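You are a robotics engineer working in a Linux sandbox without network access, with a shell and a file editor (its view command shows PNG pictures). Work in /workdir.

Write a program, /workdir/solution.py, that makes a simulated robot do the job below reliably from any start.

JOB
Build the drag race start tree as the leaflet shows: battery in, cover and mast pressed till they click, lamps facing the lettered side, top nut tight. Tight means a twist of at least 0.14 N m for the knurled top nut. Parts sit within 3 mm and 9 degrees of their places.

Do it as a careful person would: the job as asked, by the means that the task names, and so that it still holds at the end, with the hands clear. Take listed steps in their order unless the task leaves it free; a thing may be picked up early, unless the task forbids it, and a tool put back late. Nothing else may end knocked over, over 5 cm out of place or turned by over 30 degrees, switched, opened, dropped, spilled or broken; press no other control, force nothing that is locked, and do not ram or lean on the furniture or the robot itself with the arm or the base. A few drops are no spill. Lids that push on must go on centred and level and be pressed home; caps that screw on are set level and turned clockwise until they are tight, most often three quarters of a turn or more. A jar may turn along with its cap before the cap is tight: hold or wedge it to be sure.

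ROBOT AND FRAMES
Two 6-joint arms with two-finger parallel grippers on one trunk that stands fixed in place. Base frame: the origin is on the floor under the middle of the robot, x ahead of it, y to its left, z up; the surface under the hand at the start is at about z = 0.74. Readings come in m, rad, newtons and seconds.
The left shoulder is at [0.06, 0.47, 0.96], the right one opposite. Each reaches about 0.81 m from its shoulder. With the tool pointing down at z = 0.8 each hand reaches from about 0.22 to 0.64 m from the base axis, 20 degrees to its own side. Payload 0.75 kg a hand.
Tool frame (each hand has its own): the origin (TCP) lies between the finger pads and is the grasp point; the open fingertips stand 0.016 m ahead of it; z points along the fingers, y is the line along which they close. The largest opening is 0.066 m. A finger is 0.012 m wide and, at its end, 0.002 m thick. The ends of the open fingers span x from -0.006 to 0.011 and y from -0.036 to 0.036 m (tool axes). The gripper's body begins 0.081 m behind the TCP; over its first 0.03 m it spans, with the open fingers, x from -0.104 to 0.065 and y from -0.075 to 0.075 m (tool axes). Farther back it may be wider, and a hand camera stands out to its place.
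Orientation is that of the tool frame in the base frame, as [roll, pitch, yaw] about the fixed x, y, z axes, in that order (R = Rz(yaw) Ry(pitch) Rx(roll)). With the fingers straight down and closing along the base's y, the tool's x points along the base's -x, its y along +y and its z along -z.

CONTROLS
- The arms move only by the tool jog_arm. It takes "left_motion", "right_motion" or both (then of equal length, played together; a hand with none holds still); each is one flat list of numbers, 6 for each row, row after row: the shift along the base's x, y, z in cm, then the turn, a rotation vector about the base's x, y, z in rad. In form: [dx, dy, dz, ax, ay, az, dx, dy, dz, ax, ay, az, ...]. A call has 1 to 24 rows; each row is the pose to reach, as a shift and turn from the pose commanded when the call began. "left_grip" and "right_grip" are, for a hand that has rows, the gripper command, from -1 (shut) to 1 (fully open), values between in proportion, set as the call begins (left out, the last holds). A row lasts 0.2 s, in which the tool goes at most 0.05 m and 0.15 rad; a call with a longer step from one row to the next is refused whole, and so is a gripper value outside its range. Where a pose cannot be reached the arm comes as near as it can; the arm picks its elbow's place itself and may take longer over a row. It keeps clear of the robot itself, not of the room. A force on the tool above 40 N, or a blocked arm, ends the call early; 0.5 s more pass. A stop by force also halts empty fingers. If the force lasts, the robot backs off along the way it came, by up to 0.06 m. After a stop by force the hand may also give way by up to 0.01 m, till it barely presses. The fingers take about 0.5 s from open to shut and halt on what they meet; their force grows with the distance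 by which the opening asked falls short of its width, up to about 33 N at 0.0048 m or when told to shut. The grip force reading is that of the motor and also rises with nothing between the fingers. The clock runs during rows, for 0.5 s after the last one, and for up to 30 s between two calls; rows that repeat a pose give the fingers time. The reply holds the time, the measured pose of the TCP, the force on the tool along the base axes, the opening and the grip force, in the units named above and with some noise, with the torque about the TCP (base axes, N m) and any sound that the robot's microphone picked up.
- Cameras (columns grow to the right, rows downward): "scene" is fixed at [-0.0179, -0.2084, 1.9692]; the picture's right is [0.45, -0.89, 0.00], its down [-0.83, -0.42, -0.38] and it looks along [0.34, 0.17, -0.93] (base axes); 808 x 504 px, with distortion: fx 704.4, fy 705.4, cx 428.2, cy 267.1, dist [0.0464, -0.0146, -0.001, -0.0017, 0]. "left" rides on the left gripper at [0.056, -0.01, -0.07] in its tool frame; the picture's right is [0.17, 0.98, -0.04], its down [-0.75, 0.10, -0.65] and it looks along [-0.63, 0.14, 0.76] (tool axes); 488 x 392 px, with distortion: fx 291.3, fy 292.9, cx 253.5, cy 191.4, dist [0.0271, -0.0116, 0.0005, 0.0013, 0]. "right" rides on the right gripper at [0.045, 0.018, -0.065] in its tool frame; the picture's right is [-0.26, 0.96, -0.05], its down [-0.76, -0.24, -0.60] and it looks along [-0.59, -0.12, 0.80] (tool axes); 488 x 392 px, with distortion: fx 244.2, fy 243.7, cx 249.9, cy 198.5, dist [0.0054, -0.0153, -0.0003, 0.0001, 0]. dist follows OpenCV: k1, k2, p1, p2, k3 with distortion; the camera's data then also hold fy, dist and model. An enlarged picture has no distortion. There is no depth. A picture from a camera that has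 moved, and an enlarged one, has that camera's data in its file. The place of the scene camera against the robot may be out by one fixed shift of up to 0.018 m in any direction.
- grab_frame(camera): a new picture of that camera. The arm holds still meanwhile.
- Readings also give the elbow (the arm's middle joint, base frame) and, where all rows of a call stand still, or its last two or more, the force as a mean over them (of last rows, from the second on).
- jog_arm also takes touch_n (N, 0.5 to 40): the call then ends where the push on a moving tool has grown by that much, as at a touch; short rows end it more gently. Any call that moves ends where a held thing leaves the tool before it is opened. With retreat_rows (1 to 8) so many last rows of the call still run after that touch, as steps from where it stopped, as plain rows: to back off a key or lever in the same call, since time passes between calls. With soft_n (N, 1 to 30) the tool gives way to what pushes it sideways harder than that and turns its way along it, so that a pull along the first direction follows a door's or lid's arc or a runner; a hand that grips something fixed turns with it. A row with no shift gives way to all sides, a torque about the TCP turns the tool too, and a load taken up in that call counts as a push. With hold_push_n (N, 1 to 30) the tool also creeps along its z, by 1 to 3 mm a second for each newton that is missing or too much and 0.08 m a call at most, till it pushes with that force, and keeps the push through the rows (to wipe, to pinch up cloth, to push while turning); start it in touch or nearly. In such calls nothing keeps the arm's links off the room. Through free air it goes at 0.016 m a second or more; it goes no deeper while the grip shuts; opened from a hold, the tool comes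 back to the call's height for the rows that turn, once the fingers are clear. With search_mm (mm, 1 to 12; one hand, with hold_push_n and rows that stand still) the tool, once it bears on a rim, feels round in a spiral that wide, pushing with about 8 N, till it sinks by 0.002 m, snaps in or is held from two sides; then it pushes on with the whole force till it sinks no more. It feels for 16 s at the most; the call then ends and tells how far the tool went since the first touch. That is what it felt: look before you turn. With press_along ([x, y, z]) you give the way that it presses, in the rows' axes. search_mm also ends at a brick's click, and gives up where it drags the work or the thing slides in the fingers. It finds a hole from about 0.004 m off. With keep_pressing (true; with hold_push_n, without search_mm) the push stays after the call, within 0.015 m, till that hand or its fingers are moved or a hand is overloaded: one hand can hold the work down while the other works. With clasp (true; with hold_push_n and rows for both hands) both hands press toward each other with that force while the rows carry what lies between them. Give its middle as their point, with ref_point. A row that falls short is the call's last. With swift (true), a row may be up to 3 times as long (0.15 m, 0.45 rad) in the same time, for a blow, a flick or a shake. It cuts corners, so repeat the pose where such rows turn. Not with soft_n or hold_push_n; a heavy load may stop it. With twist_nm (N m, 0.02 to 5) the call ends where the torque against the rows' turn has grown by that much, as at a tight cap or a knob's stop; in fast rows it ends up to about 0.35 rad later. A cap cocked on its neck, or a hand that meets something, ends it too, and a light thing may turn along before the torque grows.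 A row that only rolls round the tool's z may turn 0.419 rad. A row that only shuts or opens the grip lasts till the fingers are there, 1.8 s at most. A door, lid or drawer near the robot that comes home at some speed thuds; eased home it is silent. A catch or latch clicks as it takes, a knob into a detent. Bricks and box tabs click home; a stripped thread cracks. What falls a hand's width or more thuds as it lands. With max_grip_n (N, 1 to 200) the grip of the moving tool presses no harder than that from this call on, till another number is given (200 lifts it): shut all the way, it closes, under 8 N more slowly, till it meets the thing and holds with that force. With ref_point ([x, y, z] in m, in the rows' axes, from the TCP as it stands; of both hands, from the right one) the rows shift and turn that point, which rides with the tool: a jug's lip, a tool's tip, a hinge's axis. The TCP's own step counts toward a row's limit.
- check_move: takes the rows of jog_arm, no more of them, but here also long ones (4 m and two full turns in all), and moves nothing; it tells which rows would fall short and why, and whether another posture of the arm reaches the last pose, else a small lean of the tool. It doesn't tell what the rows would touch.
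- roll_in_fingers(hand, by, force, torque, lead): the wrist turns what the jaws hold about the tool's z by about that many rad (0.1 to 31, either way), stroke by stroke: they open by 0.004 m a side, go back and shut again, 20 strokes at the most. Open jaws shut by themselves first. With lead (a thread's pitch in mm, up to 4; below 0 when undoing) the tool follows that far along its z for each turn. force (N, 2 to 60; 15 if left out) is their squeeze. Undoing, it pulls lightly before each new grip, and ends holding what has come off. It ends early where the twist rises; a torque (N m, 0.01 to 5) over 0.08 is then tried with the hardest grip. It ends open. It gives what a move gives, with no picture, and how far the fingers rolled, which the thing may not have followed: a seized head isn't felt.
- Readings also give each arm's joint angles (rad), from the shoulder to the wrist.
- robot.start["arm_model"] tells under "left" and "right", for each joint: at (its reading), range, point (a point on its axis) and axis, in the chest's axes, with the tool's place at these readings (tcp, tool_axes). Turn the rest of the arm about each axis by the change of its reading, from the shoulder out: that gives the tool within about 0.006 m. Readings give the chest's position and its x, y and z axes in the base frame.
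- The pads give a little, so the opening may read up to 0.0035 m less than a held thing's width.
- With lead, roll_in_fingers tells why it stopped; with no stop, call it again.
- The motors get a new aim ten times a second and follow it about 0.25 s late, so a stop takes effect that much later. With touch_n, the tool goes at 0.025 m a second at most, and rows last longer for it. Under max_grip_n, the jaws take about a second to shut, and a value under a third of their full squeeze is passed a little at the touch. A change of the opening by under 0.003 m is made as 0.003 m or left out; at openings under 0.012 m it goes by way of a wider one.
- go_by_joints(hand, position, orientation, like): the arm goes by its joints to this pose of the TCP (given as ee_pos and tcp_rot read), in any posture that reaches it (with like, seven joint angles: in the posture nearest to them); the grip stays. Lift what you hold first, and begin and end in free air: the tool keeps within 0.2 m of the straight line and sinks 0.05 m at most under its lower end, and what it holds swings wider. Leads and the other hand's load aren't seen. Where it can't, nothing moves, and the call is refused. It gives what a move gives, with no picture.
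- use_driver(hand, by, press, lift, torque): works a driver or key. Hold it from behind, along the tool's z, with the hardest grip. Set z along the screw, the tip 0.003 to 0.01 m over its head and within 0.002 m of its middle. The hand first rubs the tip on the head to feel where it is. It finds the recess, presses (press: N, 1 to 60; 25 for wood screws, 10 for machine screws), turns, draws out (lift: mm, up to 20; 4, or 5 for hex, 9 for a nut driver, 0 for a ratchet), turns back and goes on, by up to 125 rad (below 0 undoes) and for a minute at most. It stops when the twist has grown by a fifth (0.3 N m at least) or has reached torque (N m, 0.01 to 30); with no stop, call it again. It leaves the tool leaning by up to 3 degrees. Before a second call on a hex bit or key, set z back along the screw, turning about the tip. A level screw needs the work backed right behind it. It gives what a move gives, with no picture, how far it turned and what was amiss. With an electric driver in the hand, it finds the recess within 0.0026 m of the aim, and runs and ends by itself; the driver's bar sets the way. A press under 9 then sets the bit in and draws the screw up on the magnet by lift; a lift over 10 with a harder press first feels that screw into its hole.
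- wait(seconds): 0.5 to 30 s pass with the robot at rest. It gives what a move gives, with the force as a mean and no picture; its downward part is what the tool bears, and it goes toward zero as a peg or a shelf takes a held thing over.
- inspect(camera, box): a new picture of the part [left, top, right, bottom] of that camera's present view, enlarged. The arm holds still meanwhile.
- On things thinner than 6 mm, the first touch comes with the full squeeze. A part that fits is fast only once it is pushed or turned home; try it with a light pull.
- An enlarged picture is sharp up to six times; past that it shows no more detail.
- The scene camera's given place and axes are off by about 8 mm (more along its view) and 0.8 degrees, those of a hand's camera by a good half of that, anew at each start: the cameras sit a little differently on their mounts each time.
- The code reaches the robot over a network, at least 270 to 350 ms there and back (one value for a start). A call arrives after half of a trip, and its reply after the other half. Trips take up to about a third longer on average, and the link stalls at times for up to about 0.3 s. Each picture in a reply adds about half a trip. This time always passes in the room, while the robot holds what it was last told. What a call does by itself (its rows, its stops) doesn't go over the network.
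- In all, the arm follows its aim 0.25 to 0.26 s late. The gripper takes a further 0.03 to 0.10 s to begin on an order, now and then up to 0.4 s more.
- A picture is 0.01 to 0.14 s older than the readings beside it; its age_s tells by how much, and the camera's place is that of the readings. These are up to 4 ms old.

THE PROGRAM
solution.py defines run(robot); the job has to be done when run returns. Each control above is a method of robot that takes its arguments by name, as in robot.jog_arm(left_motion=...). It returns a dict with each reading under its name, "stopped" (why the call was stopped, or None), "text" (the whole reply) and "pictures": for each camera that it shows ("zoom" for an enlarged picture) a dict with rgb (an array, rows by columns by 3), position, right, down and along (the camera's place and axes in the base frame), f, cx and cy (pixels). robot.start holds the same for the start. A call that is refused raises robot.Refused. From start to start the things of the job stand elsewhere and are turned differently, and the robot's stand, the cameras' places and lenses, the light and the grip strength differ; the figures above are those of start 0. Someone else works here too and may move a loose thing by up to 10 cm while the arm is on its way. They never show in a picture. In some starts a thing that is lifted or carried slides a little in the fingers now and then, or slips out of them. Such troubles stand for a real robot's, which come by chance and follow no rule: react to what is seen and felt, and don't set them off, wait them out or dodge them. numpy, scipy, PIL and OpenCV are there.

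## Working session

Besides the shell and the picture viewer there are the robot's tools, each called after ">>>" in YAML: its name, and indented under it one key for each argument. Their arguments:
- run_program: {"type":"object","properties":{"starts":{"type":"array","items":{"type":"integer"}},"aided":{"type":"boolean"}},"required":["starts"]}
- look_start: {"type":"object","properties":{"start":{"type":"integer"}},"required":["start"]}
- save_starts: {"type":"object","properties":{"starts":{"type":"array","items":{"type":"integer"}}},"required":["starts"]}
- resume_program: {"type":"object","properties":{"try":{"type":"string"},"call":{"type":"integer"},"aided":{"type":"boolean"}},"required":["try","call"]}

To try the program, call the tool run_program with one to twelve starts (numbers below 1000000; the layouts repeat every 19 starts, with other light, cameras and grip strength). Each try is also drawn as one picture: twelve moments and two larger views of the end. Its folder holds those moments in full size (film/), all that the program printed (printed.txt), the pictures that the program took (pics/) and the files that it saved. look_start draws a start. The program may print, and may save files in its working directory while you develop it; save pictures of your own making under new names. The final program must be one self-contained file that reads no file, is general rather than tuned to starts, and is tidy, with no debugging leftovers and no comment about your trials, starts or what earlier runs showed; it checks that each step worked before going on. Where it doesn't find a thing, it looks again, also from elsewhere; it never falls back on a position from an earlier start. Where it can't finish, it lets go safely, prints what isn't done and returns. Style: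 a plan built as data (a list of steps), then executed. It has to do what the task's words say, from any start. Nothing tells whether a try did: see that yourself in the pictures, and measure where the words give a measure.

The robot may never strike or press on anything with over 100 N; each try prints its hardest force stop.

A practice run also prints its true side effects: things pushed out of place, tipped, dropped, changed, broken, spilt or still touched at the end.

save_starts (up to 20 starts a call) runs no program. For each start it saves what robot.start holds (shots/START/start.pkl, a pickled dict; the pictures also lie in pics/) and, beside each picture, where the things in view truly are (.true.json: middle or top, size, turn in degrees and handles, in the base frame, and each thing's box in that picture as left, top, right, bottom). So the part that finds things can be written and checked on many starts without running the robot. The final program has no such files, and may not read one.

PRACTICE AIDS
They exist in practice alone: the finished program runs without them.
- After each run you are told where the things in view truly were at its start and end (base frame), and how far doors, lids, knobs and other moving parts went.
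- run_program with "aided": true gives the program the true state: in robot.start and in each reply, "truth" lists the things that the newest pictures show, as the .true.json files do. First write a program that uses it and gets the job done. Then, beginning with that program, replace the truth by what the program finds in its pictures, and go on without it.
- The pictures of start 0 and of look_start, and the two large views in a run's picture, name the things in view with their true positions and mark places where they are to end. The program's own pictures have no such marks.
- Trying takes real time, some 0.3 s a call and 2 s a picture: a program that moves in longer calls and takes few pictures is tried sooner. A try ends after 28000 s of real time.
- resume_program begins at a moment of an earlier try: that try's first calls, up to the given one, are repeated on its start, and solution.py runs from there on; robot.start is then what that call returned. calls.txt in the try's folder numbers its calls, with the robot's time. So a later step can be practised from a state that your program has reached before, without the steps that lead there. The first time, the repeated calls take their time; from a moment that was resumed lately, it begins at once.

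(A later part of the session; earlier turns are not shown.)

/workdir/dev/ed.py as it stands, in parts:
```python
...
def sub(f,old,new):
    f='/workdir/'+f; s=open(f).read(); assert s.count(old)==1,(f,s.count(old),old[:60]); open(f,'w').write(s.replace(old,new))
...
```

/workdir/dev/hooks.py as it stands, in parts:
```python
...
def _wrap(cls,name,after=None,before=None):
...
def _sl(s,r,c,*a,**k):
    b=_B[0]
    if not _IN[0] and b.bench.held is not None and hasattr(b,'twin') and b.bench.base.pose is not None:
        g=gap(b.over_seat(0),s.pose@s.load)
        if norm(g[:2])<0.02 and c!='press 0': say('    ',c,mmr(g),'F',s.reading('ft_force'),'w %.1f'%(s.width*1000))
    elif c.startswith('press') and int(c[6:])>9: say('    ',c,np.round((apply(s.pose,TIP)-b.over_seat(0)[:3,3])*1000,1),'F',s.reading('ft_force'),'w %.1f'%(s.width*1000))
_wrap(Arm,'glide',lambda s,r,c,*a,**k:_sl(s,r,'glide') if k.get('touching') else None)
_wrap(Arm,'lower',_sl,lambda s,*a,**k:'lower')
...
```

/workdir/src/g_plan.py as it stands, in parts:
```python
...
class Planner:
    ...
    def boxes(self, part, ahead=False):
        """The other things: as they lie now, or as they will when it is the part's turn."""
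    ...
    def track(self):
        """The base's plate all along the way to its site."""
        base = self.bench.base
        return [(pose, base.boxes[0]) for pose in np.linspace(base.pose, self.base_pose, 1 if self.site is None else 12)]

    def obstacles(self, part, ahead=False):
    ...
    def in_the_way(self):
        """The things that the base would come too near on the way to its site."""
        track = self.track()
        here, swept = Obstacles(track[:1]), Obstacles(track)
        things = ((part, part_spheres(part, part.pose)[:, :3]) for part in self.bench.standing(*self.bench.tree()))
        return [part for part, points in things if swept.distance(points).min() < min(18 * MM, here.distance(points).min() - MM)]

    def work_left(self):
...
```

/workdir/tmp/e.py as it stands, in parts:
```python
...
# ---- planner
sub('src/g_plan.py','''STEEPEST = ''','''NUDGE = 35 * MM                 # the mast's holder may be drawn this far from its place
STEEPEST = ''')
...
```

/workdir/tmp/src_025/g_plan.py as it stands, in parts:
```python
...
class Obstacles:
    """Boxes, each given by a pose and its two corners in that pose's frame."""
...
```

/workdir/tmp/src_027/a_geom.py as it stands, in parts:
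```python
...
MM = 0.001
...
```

```bash
cd /workdir && cat dev/ed.py dev/build.sh dev/sm dev/tq dev/rs.py; cat src/a_geom.py src/d_shapes.py
```

```text
# tiny edit helper: sub(file, old, new); between(file, start, end, new) replaces from start up to (not incl.) end
def sub(f,old,new):
    f='/workdir/'+f; s=open(f).read(); assert s.count(old)==1,(f,s.count(old),old[:60]); open(f,'w').write(s.replace(old,new))
def between(f,a,b,new):
    f='/workdir/'+f; s=open(f).read(); assert s.count(a)==1,(f,s.count(a),a); i=s.index(a); j=len(s) if b is None else s.index(b,i+1); open(f,'w').write(s[:i]+new+s[j:]); return s[i:j]
#!/bin/bash
# build.sh [extra files...] : concatenate sources, extras, and dev hooks
cd /workdir; cat src/[a-y]_*.py "$@" dev/hooks.py > solution.py; python3 -c "import ast;ast.parse(open('solution.py').read())"
#!/bin/bash
# sm run : troubles and final twist of each start of a run
for d in /workdir/runs/$1_start*; do echo "--- ${d##*start} $(grep TWIST $d/trace.txt | tail -1 | sed 's/  */ /g' | cut -c1-22) $(grep 'SEAT nut' $d/trace.txt | tail -1 | sed 's/  */ /g' | cut -d' ' -f4-)"; grep -E "PRINT|heard: [^s]|heard: s[^n]" $d/trace.txt | grep -v -e END -e "Not done" | sed 's/PRINT [^:]*: //; s/; the commanded.*//' | cut -c1-120 | uniq -f1 -c | sed 's/  */ /g'; done
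#!/bin/bash
# tq run from to : part of a trace
/workdir/dev/tr $1 | awk -F'[][]' -v a=$2 -v b=$3 '$2>=a && $2<=b' | grep -v -e 'stops so far' -e 'press 0' -e '!jog_arm: stopped' | sed 's/; the commanded pose.*//; s/(the readings are.*//' | cut -c1-150
# offline: restore the builder's state at a call of a run
exec(open('/workdir/dev/common.py').read()); _src=open('/workdir/dev/hooks.py').read(); exec(_src[:_src.index('class _Rec')]); exec(_src[_src.index('def mmr'):_src.index('def draw')])
class _Fake:
    def __init__(s,st): s.start=st
def at(run,n):
    run='/workdir/runs/'+run; plan=make_plan(); b=Builder(_Fake(pickle.load(open(run+'/start.pkl','rb'))),[s.part for s in plan if s.part])
    ST=pickle.load(open(run+'/states.pkl','rb')); L=pickle.load(open(run+'/log.pkl','rb')); n0=min(ST)
    _restore(b,ST[min(n,max(ST))]); b.link.readings=[r for _,_,r in L[:n-n0+1] if 'left_ee_pos' in r][-1]
    return b,plan
def view_at(run,n,b=None):
    b=b or at(run,n)[0]; run='/workdir/runs/'+run
    L=pickle.load(open(run+'/log.pkl','rb')); n0=min(pickle.load(open(run+'/states.pkl','rb')))
    files=sorted(glob.glob(run+'/pics/*zoom.png'),key=lambda f:int(os.path.basename(f).split('_')[0]))
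    idx=[i+n0 for i,(c,_,_) in enumerate(L) if c=='inspect']; files=files[-len(idx):]
    v=View(pic(files[idx.index(n)])); cam=L[n-n0][1]['camera']
    v.pose=b.bench.scene if cam=='scene' else b.arm.pose@b.arm.mount
    return v
def over(v,items,zoom=1,crop=None):
    im=cv2.resize(v.rgb[:,:,::-1],None,fx=zoom,fy=zoom,interpolation=cv2.INTER_CUBIC)
    for pts,col in zip(items,((255,0,255),(255,255,0),(0,255,0))):
        for p in (v.project(pts[v.shows(pts)])+0.5)*zoom-0.5: cv2.circle(im,tuple(np.round(p*16).astype(int).tolist()),14,col,-1,cv2.LINE_AA,4)
    if crop is not None:
        c=((v.project(items[0].mean(0))+0.5)*zoom).astype(int); im=im[max(c[1]-crop,0):c[1]+crop,max(c[0]-crop,0):c[0]+crop]
    return im
from dataclasses import dataclass, replace
from functools import lru_cache
from itertools import product
from typing import Callable

import cv2
import numpy as np
from numpy.lib.stride_tricks import sliding_window_view
from scipy.optimize import linear_sum_assignment
from scipy.spatial import ConvexHull
from scipy.spatial.transform import Rotation

MM = 0.001
UP = np.array([0.0, 0.0, 1.0])
DOWN = np.diag([-1.0, 1.0, -1.0])


# ---------------------------------------------------------------- geometry

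def turn(vector):
    return Rotation.from_rotvec(np.array(vector, float)).as_matrix()


def turn_of(matrix):
    return Rotation.from_matrix(matrix).as_rotvec()


def about_z(angle):
    return turn([0.0, 0.0, angle])


def frame(axes=None, origin=(0.0, 0.0, 0.0)):
    """A rigid pose as a 4 x 4 matrix."""
    pose = np.eye(4)
    if axes is not None:
        pose[:3, :3] = axes
    pose[:3, 3] = origin
    return pose


def shift(x=0.0, y=0.0, z=0.0):
    return frame(None, (x, y, z))


def upright(origin, yaw):
    return frame(about_z(yaw), origin)


def inverse(pose):
    return frame(pose[:3, :3].T, -pose[:3, :3].T @ pose[:3, 3])


def apply(pose, points):
    return np.asarray(points, float) @ pose[:3, :3].T + pose[:3, 3]


def yaw_of(pose):
    return float(np.arctan2(pose[1, 0] - pose[0, 1], pose[0, 0] + pose[1, 1]))


def tilt_of(pose):
    return float(np.arccos(np.clip(pose[2, 2], -1.0, 1.0)))


def gap(pose, goal):
    """Shift and turn, along the outer axes, that lead from one pose to another; also for rows of poses."""
    turns = turn_of(goal[..., :3, :3] @ np.swapaxes(pose[..., :3, :3], -1, -2))
    return np.concatenate([goal[..., :3, 3] - pose[..., :3, 3], turns], -1)


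def nudged(pose, step):
    return frame(turn(step[3:6]) @ pose[:3, :3], pose[:3, 3] + step[:3])


def wrap(angle, period=2 * np.pi):
    return (angle + period / 2) % period - period / 2


def norm(vectors):
    return np.linalg.norm(vectors, axis=-1)


def unit(vectors):
    vectors = np.asarray(vectors, float)
    return vectors / np.maximum(norm(vectors), 1e-12)[..., None]


# ---------------------------------------------------------------- the kit's parts, in mm at nominal size
# In each part's frame z is up from its underside and -y is the front, as it sits on the finished tree.

PLATE_TOP, SOCKET_TOP, SOCKET_X, BAY_TOP, BAY_X = 17.8, 37.8, -28.0, 22.6, 42.05
POD_HEIGHT, MAST_SHOULDER, MAST_NECK, MAST_TOP = 21.0, 143.3, 145.9, 158.6
BLOCK_TOP, BLOCK_FLOOR = 27.9, 5.0


def base_shape():
    shape = Shape(2.0)
    shape.prism(rectangle(70.2, 40.1, 2), rectangle(70.2, 40.1, PLATE_TOP - 2), (0.2, 0, 0.4))
    shape.prism(rectangle(70.2, 40.1, PLATE_TOP - 2), rectangle(68.2, 38.1, PLATE_TOP), (0, 0, 0.3))
    shape.prism(*(rectangle(14.05, 14.05, z, SOCKET_X) for z in (PLATE_TOP, SOCKET_TOP)), (0.3, 0.5, 0.7))
    shape.loop(rectangle(6.2, 6.2, SOCKET_TOP, SOCKET_X), -1, 2)
    for half_x, half_y, inside in ((16.3, 27.3, -1), (13.9, 24.9, 1)):
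        shape.loop(rectangle(half_x, half_y, BAY_TOP, BAY_X))
        shape.loop(rectangle(half_x, half_y, PLATE_TOP, BAY_X), inside)
    for side in (-1, 1):
        shape.solid(*(rectangle(1.2, 27.3, z, BAY_X + side * 15.1) for z in (PLATE_TOP - 1, BAY_TOP)))
        shape.solid(*(rectangle(16.3, 1.2, z, BAY_X, side * 26.1) for z in (PLATE_TOP - 1, BAY_TOP)))
    return shape


def battery_shape():
    shape = Shape()
    shape.prism(rectangle(13.3, 22.9, 1.7, y=1.4), rectangle(13.3, 22.9, 15.7, y=1.4), (0.5, 0, 0.7))
    shape.prism(rectangle(13.3, 22.9, 15.7, y=1.4), rectangle(11.6, 21.2, 17.4, y=1.4), (0, 0, 0.7))
    for side in (-1, 1):
        shape.line((-11.6, -10.4, 8.7 + side * 8.7), (11.6, -10.4, 8.7 + side * 8.7), (0, 1, 0), 2)
        shape.line((side * 13.3, -10.4, 1.7), (side * 13.3, -10.4, 15.7), (0, 1, 0))
    return shape


def cover_shape():
    shape = Shape()
    shape.prism(rectangle(19.7, 30.7, 0), rectangle(19.7, 30.7, 22.9), (0.6, 1, 1))
    for vent in range(-3, 4):
        shape.loop(rectangle(12.1, 0.7, 23.1, y=4.0 * vent), -1, 0.6)
    return shape


def mast_shape():
    shape = Shape(2.0)
    shape.prism(rectangle(6, 6, 0), rectangle(6, 6, MAST_SHOULDER))
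    shape.prism(rectangle(6, 6, MAST_SHOULDER), rectangle(3.2, 3.2, MAST_NECK), (0, 1, 1))
    shape.solid(circle(2.2, MAST_NECK), circle(2.2, MAST_TOP))
    shape.loop(circle(2.2, MAST_TOP, 12))
    for side in (-1, 1):
        shape.line((0, 0, MAST_NECK), (0, 0, MAST_TOP), radius=side * 2.85)
    return shape


def block_shape():
    shape = Shape(2.0)
    shape.prism(rectangle(22, 22, 0), rectangle(22, 22, BLOCK_TOP))
    return shape


def pod_shape():
    shape = Shape()
    shape.prism(rectangle(29.1, 11.05, 0), rectangle(29.1, 11.05, 20.9), (0.3, 0.5, 0.6))
    shape.loop(rectangle(6.3, 6.3, 20.9), -1, 0.6)
    for side in (-1, 1):
        shape.loop(rectangle(9.15, 9.65, POD_HEIGHT, side * 18.5), 1, 1.5)
        foot, rim, *dome = (circle(radius, -11.05 - proud, 16)[:, [0, 2, 1]] + (side * 18.5, 0, 10.45)
                            for radius, proud in ((9, -1), (9, 2), (7.2, 2), (5, 5), (1.5, 6.6)))
        shape.loop(rim, 0, 1)
        shape.solid(foot, rim)
        shape.solid(*(ring[::2] for ring in dome))
        centre = np.array([side * 18.5, -9.95, 10.45])
        for way in circle(0.01, 0, 32):
            shape.line(centre, centre + way, radius=8.1)
    return shape


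def nut_shape():
    shape = Shape()
    shape.prism(circle(13.45, 0, 48), circle(13.45, 16, 48), (0.8, 0, 1))
    for side in (-1, 1):
        shape.line((0, 0, 3), (0, 0, 15), weight=0.4, radius=side * 13.55)
    return shape


def finger_shape(width):
    """The outlines of the fingertips as the hand's own camera sees them, in the tool frame."""
    shape = Shape()
    for side in (-1, 1):
        corners = np.array([[-1.0, -0.1, 14.3], [7.8, -0.1, 14.5], [8.5, 0.8, 16.2],
                            [-11.5, 2.85, -15], [13.1, 2.9, -15], [14.8, 14.6, -15]])
        corners = (corners + (0, width / MM / 2, 0)) * (1, side, 1)
        shape.solid(corners, corners[[2, 5]] + corners[[0, 3]] - corners[[1, 4]])
        for start, end, weight in ((0, 1, 3), (0, 3, 1), (2, 5, 1)):
            shape.line(corners[start], corners[end], unit(corners.mean(0) - corners[[start, end]].mean(0)), weight)
    return shape


def finger_solids(width):
    """The fingers at full length, as they hide things from a camera."""
    shape = Shape()
    for side in (-1, 1):
        shape.solid(*(rectangle(half_x, half_y, z, x, side * (width / MM / 2 + y))
                      for half_x, half_y, z, x, y in ((5, 0.6, 15.5, 3.5, 0.5), (26, 14, -55, 0, 19))))
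    return shape


def hand_spheres(width):
    """Centres and radii of spheres that cover the fingers, the gripper's body, its camera and the wrist."""
    spheres = []
    for z, half, radius in ((14.5, 5, 1.5), (10, 6.5, 2), (4, 8, 3), (-4, 10.5, 4.5), (-14, 13.5, 6.5),
                            (-27, 17, 9), (-43, 22, 11), (-62, 25, 14)):
        for side, across in product((-1, 1), (-1, 0, 1)):
            spheres.append((2.5 + 0.05 * z + across * (half - radius), side * (width / MM / 2 + radius + 0.05 * (14.5 - z)), z, radius))
    spheres += [(x, y, -96, 19) for x in (-12, 5, 22) for y in np.linspace(-62, 62, 8)]
    spheres += [(x, y, -124, 30) for x in (-45, -65, -85) for y in (-6, 6)]
    spheres += [(52, y, z, 20) for y in (-12, 12) for z in (-74, -96)]
    spheres += [(0, 0, z, 40) for z in (-125, -150, -175, -200)]
    return np.array(spheres) * MM


@dataclass(frozen=True, eq=False)
class Kind:
    """What is known of one sort of part; lengths in mm."""
    shape: Shape
    boxes: tuple            # (low, high) corners of the boxes that cover it
    period: float           # the turn about z after which it is the same again
    grips: tuple = ()       # (direction of closing about z, width, point for the fingertips, most tilt in degrees, cost)
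    paint: tuple = ()       # points on its coloured surfaces


QUARTER = np.pi / 2
BASE = Kind(base_shape(), (((-70, -40, 0), (70, 40, PLATE_TOP)), ((-42, -14, 0), (-14, 14, SOCKET_TOP)),
                           ((26, -27, 0), (58, 27, BAY_TOP))), 4 * QUARTER,
            ((0, 28.1, (SOCKET_X, 0, 25), 45, 0), (QUARTER, 28.1, (SOCKET_X + 4, 0, 25), 45, 2)),
            tuple(product((-55, 0, 15), (-28, 0, 28), (PLATE_TOP,))))
BATTERY = Kind(battery_shape(), (((-13.3, -24.3, 0), (13.3, 24.3, 17.4)),), 4 * QUARTER,
               ((0, 26.6, (0, 0, 8.7), 180, 0), (QUARTER, 48.6, (0, 0, 8.7), 180, 6)),
               tuple(product((-10, 10), (-7, 0, 20), (0, 17.4))) + tuple(product((-13.3, 13.3), (-5, 8, 20), (9,))))
COVER = Kind(cover_shape(), (((-19.7, -30.7, 0), (19.7, 30.7, 23)),), 2 * QUARTER,
             ((0, 39.4, (0, 0, 11.5), 180, 0), (QUARTER, 61.4, (0, 0, 11.5), 180, 8)))
MAST = Kind(mast_shape(), (((-6, -6, 0), (6, 6, MAST_NECK)), ((-3, -3, 0), (3, 3, MAST_TOP))), QUARTER,
            tuple((way, 12, (0, 0, height), 60, cost) for way in (0, QUARTER) for height, cost in ((85, 0), (120, 1))))
BLOCK = Kind(block_shape(), (((-22, -22, 0), (22, 22, BLOCK_TOP)),), QUARTER)
POD = Kind(pod_shape(), (((-29.1, -11.05, 0), (29.1, 11.05, POD_HEIGHT)), ((-27, -18, 2), (-10, 0, 19)),
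                         ((10, -18, 2), (27, 0, 19))), 4 * QUARTER,
           ((QUARTER, 22.1, (0, 0, 11), 15, 0), (QUARTER, 22.1, (0, 0, 15.5), 45, 3), (0, 58.2, (0, 0, 10.5), 180, 2)),
           tuple(product((-23, -14, 14, 23), (-5, 5), (POD_HEIGHT,))) + tuple(product((-21, -16, 16, 21), (-16,), (6, 15))))
NUT = Kind(nut_shape(), (((-13.5, -13.5, 0), (13.5, 13.5, 20)),), 0.01,
           tuple((way, 27, (0, 0, 4.5), 180, 0) for way in np.arange(6) * np.pi / 6),
           tuple(product((-7, 7), (-7, 7), (0, 19))))

TINTS = {"red": (0.81, -0.3, -0.51), "green": (-0.66, 0.75, -0.09), "amber": (0.52, 0.28, -0.8),
         "blue": (-0.6, -0.18, 0.78), "white": (0, 0, 0)}
```

```bash
cd /workdir && python3 - <<'E'
exec(open('dev/ed.py').read())
sub('src/g_plan.py','''        """The base's plate all along the way to its site."""
        base = self.bench.base
        return [(pose, base.boxes[0]) for pose in np.linspace(base.pose, self.base_pose, 1 if self.site is None else 12)]
''','''        """The room that the base's plate needs all along the way to its site."""
        base = self.bench.base
        plate = base.boxes[0] + np.outer((-1, 1), (9, 9, 50)) * MM
        return [] if self.site is None else [(pose, plate) for pose in np.linspace(base.pose, self.site, 12)]
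''')
sub('src/g_plan.py','''        track = self.track()
        here, swept = Obstacles(track[:1]), Obstacles(track)
''','''        track = self.track()
        if not track:
            return []
        here, swept = Obstacles(track[:1]), Obstacles(track)
''')
sub('src/g_plan.py','min(18 * MM, here.distance','min(7 * MM, here.distance')
E
export OMP_NUM_THREADS=1; (timeout 570 python3 dev/t35.py 0 -1 15 3 4 9 0 1 2 5 6 > tmp/a.txt 2>&1 &  timeout 570 python3 dev/t35.py 0 -1 7 8 10 11 12 13 14 16 17 18 > tmp/b.txt 2>&1; wait); cat tmp/a.txt tmp/b.txt
```

```text
ok 15 0 7s F:bat r26/0 F:amb r22/0 S:base [-150  -45] l28/30 || r26/0 r39/0 r12/15 r22/0 F:gre l22/0 r22/0 F:amb l22/0 r22/0 F:amb l22/0 r22/0 r22/0 F:whi l22/0 r22/0 r27/0
ok 3 0 10s F:cov r39/0 F:whi r22/0 F:nut r27/15 S:base [-75 -75] r28/15 || F:bat l26/0 r26/0 r39/0 r12/0 r22/0 r22/15 F:amb l22/0 r22/0 F:amb l22/0 r22/0 F:amb l22/0 r22/0 r22/0 r27/0
ok 4 0 10s || l26/0 F:cov r39/0 l39/0 l12/45!12 l22/15 l22/0 l22/0 l22/0 l22/0 l22/15!6 F:nut r27/15 l27/0
ok 9 0 8s F:cov l39/32L || l26/0 l39/0 S:mast [-30  17] r12/15 l12/45!11 F:red r22/0 l22/0 l22/0 l22/0 l22/0 l22/0 l22/0 F:nut l27/15 l27/0
ok 0 0 13s F:bat r48/11L || r26/0 F:cov l39/0 r39/15 r12/15 F:red l22/0 r22/0 F:gre l22/15 r22/0 F:amb l22/0 r22/0 r22/0 F:amb l22/15 r22/0 F:whi l22/0 r22/0 F:nut r27/30 r27/0
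ok 1 0 13s || r26/0 r39/0 r12/0 r22/15 r22/0 r22/15 r22/0 r22/0 r22/0 r27/0
ok 2 0 12s F:cov r39/15 F:amb r22/0 S:base [-120 -105] l28/30 || F:bat l26/0 r26/0 r39/0 r12/0 F:red l22/0 r22/0 F:gre l22/0 r22/0 r22/0!6 r22/0 r22/0 F:whi l22/0 r22/0 F:nut l26/0 r26/0
ok 5 0 19s || F:bat l26/0 r26/0 r39/0 r12/0 r22/0 F:gre l22/15 r22/0 r22/0 r22/15 r22/0 F:whi l22/15 r22/0 F:nut r27/15 r27/0
ok 6 0 13s || r26/15 r39/0 r12/0 r22/0 r22/15!6 r22/0 F:amb l58/30 r22/0 r22/0 r58/0 r27/0
ok 7 0 13s || F:bat l26/30 r26/0 r39/0 r12/0 r22/0 r22/15 r22/15 r22/15 r22/0 r22/0 F:nut r27/15 r27/0
ok 8 0 12s F:bat r26/0 F:amb r22/0 S:base [ -75 -120] r28/30 || r26/0 F:cov l39/19L r39/0 r12/0 r22/15!7 F:gre l22/0 r22/0 r22/0 F:amb l22/0 r22/0 r22/0 F:whi l22/0 r22/0 F:nut l27/0 r27/0
ok 10 0 7s F:cov r39/0 F:whi r22/0 S:base [-75 -75] r28/15 || F:bat l26/0 r26/15 r39/0 r12/0 F:red l22/0 r22/0 r58/15!8 F:amb l22/0 r22/0 r22/0 F:amb l22/0 r22/0 r22/0 r27/0
ok 11 0 9s F:cov r39/15 F:amb r22/0 S:base [-135  -60] r28/30 || F:bat l26/0 r26/0 r39/0 r12/0 F:red l22/0 r22/0 r22/0 F:amb l22/0 r22/0 r22/0 F:amb l22/0 r22/0 F:whi l22/0 r22/0 r27/0
ok 12 0 15s || r26/0 r39/0 r12/0 r22/0 r22/0 r22/0 r22/0 r22/0 F:whi l22/0 r22/0 F:nut l27/15 r27/0
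ok 13 0 7s S:base [-45 -45] r28/0 || r26/0 F:cov r61/15 r39/0 r12/0 r22/0 F:gre l22/0 r22/0 r58/0 r22/0 r22/0 r22/0 F:nut l27/0 r27/0
ok 14 0 15s F:cov r39/0 S:base [-45   0] r28/0 || r26/0 r39/0 r12/0 F:red l22/0 r22/0 F:gre l22/0 r22/0 F:amb l22/0 r22/0 F:amb l58/15 r22/0 F:amb l22/15 r22/0 r22/0 r27/0
ok 16 0 15s || r26/0 r39/15 r12/0 r22/0 F:gre l22/0 r22/0 r22/0 r22/0 r22/0 r22/0 F:nut r27/15 r27/0
ok 17 0 9s F:amb r22/0 F:whi r22/0 F:nut r27/0 S:base [ -60 -120] l28/15 || F:bat l26/0 r26/0 r39/0 r12/0 F:red l22/0 r22/0 r22/0 r58/0 r22/0 F:amb l22/0 r22/0 r22/0 r27/0
ok 18 0 4s S:base [-105  -15] r28/15 || l26/0 l39/0 r12/0 r58/0 l22/0 l22/0 r22/0 l58/15!6 l22/0 l27/0
```

```bash
cd /workdir && export OMP_NUM_THREADS=1; (timeout 570 python3 dev/t35.py 1 3 > tmp/a.txt 2>&1 &  timeout 570 python3 dev/t35.py 11 3 > tmp/b.txt 2>&1; wait); cat tmp/a.txt tmp/b.txt | cut -d' ' -f1 | sort | uniq -c; grep -h -v '^ok' tmp/a.txt tmp/b.txt; grep -h '<' tmp/a.txt tmp/b.txt | grep '^ok' | cut -c1-300
```

```text
     92 ok
```

```bash
cd /workdir && python3 - <<'E'
exec(open('dev/ed.py').read())
sub('dev/hooks.py',"_wrap(Arm,'glide',lambda s,r,c,*a,**k:_sl(s,r,'glide') if k.get('touching') else None)","_wrap(Arm,'rub',lambda s,r,c,*a,**k:_sl(s,r,'rub'))")
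E
cat dev/e1.py; cat dev/tr; grep -n "=====" runs/027_start208/trace.txt | head -6
```

```text
RESUME=('012_start1',97)
def experiment(b,plan):
    arm=b.arm; bench=b.bench; part=bench.held
    for k in range(8):
        arm.press(0*UP)
        arm.glide(shift(z=0.024-b.height)@arm.pose,3*MM)
        b.measure(part); b.misses=k
        off=circle(0.8*MM,0,8)[(3*k)%8]*(k>3); b.touch_up+=off
        say('RESULT',k,b.corner_first(part),off*1000)
        if b.link.clicks: break
#!/bin/bash
# tr [run dir] : compact trace
d=${1:-$(ls -dt /workdir/runs/* | head -1)}; [ -d "$d" ] || d=/workdir/runs/$d; sed 's/  */ /g; s/\[ /[/g; s/ \]/]/g' $d/trace.txt
1:[0] ===== find the parts t=0
19:[40] ===== bring the base within reach t=102
42:[82] ===== lay the battery in its bay t=212
61:[110] ===== press the cover on till it clicks t=281
205:[354] ===== press the mast in till it clicks t=892
231:[401] ===== slide on lamp pod 1 (red) t=1006
```

```bash
cd /workdir && dev/build.sh && rm -rf tmp/src_028 && cp -r src tmp/src_028
```

```text
(no output)
```

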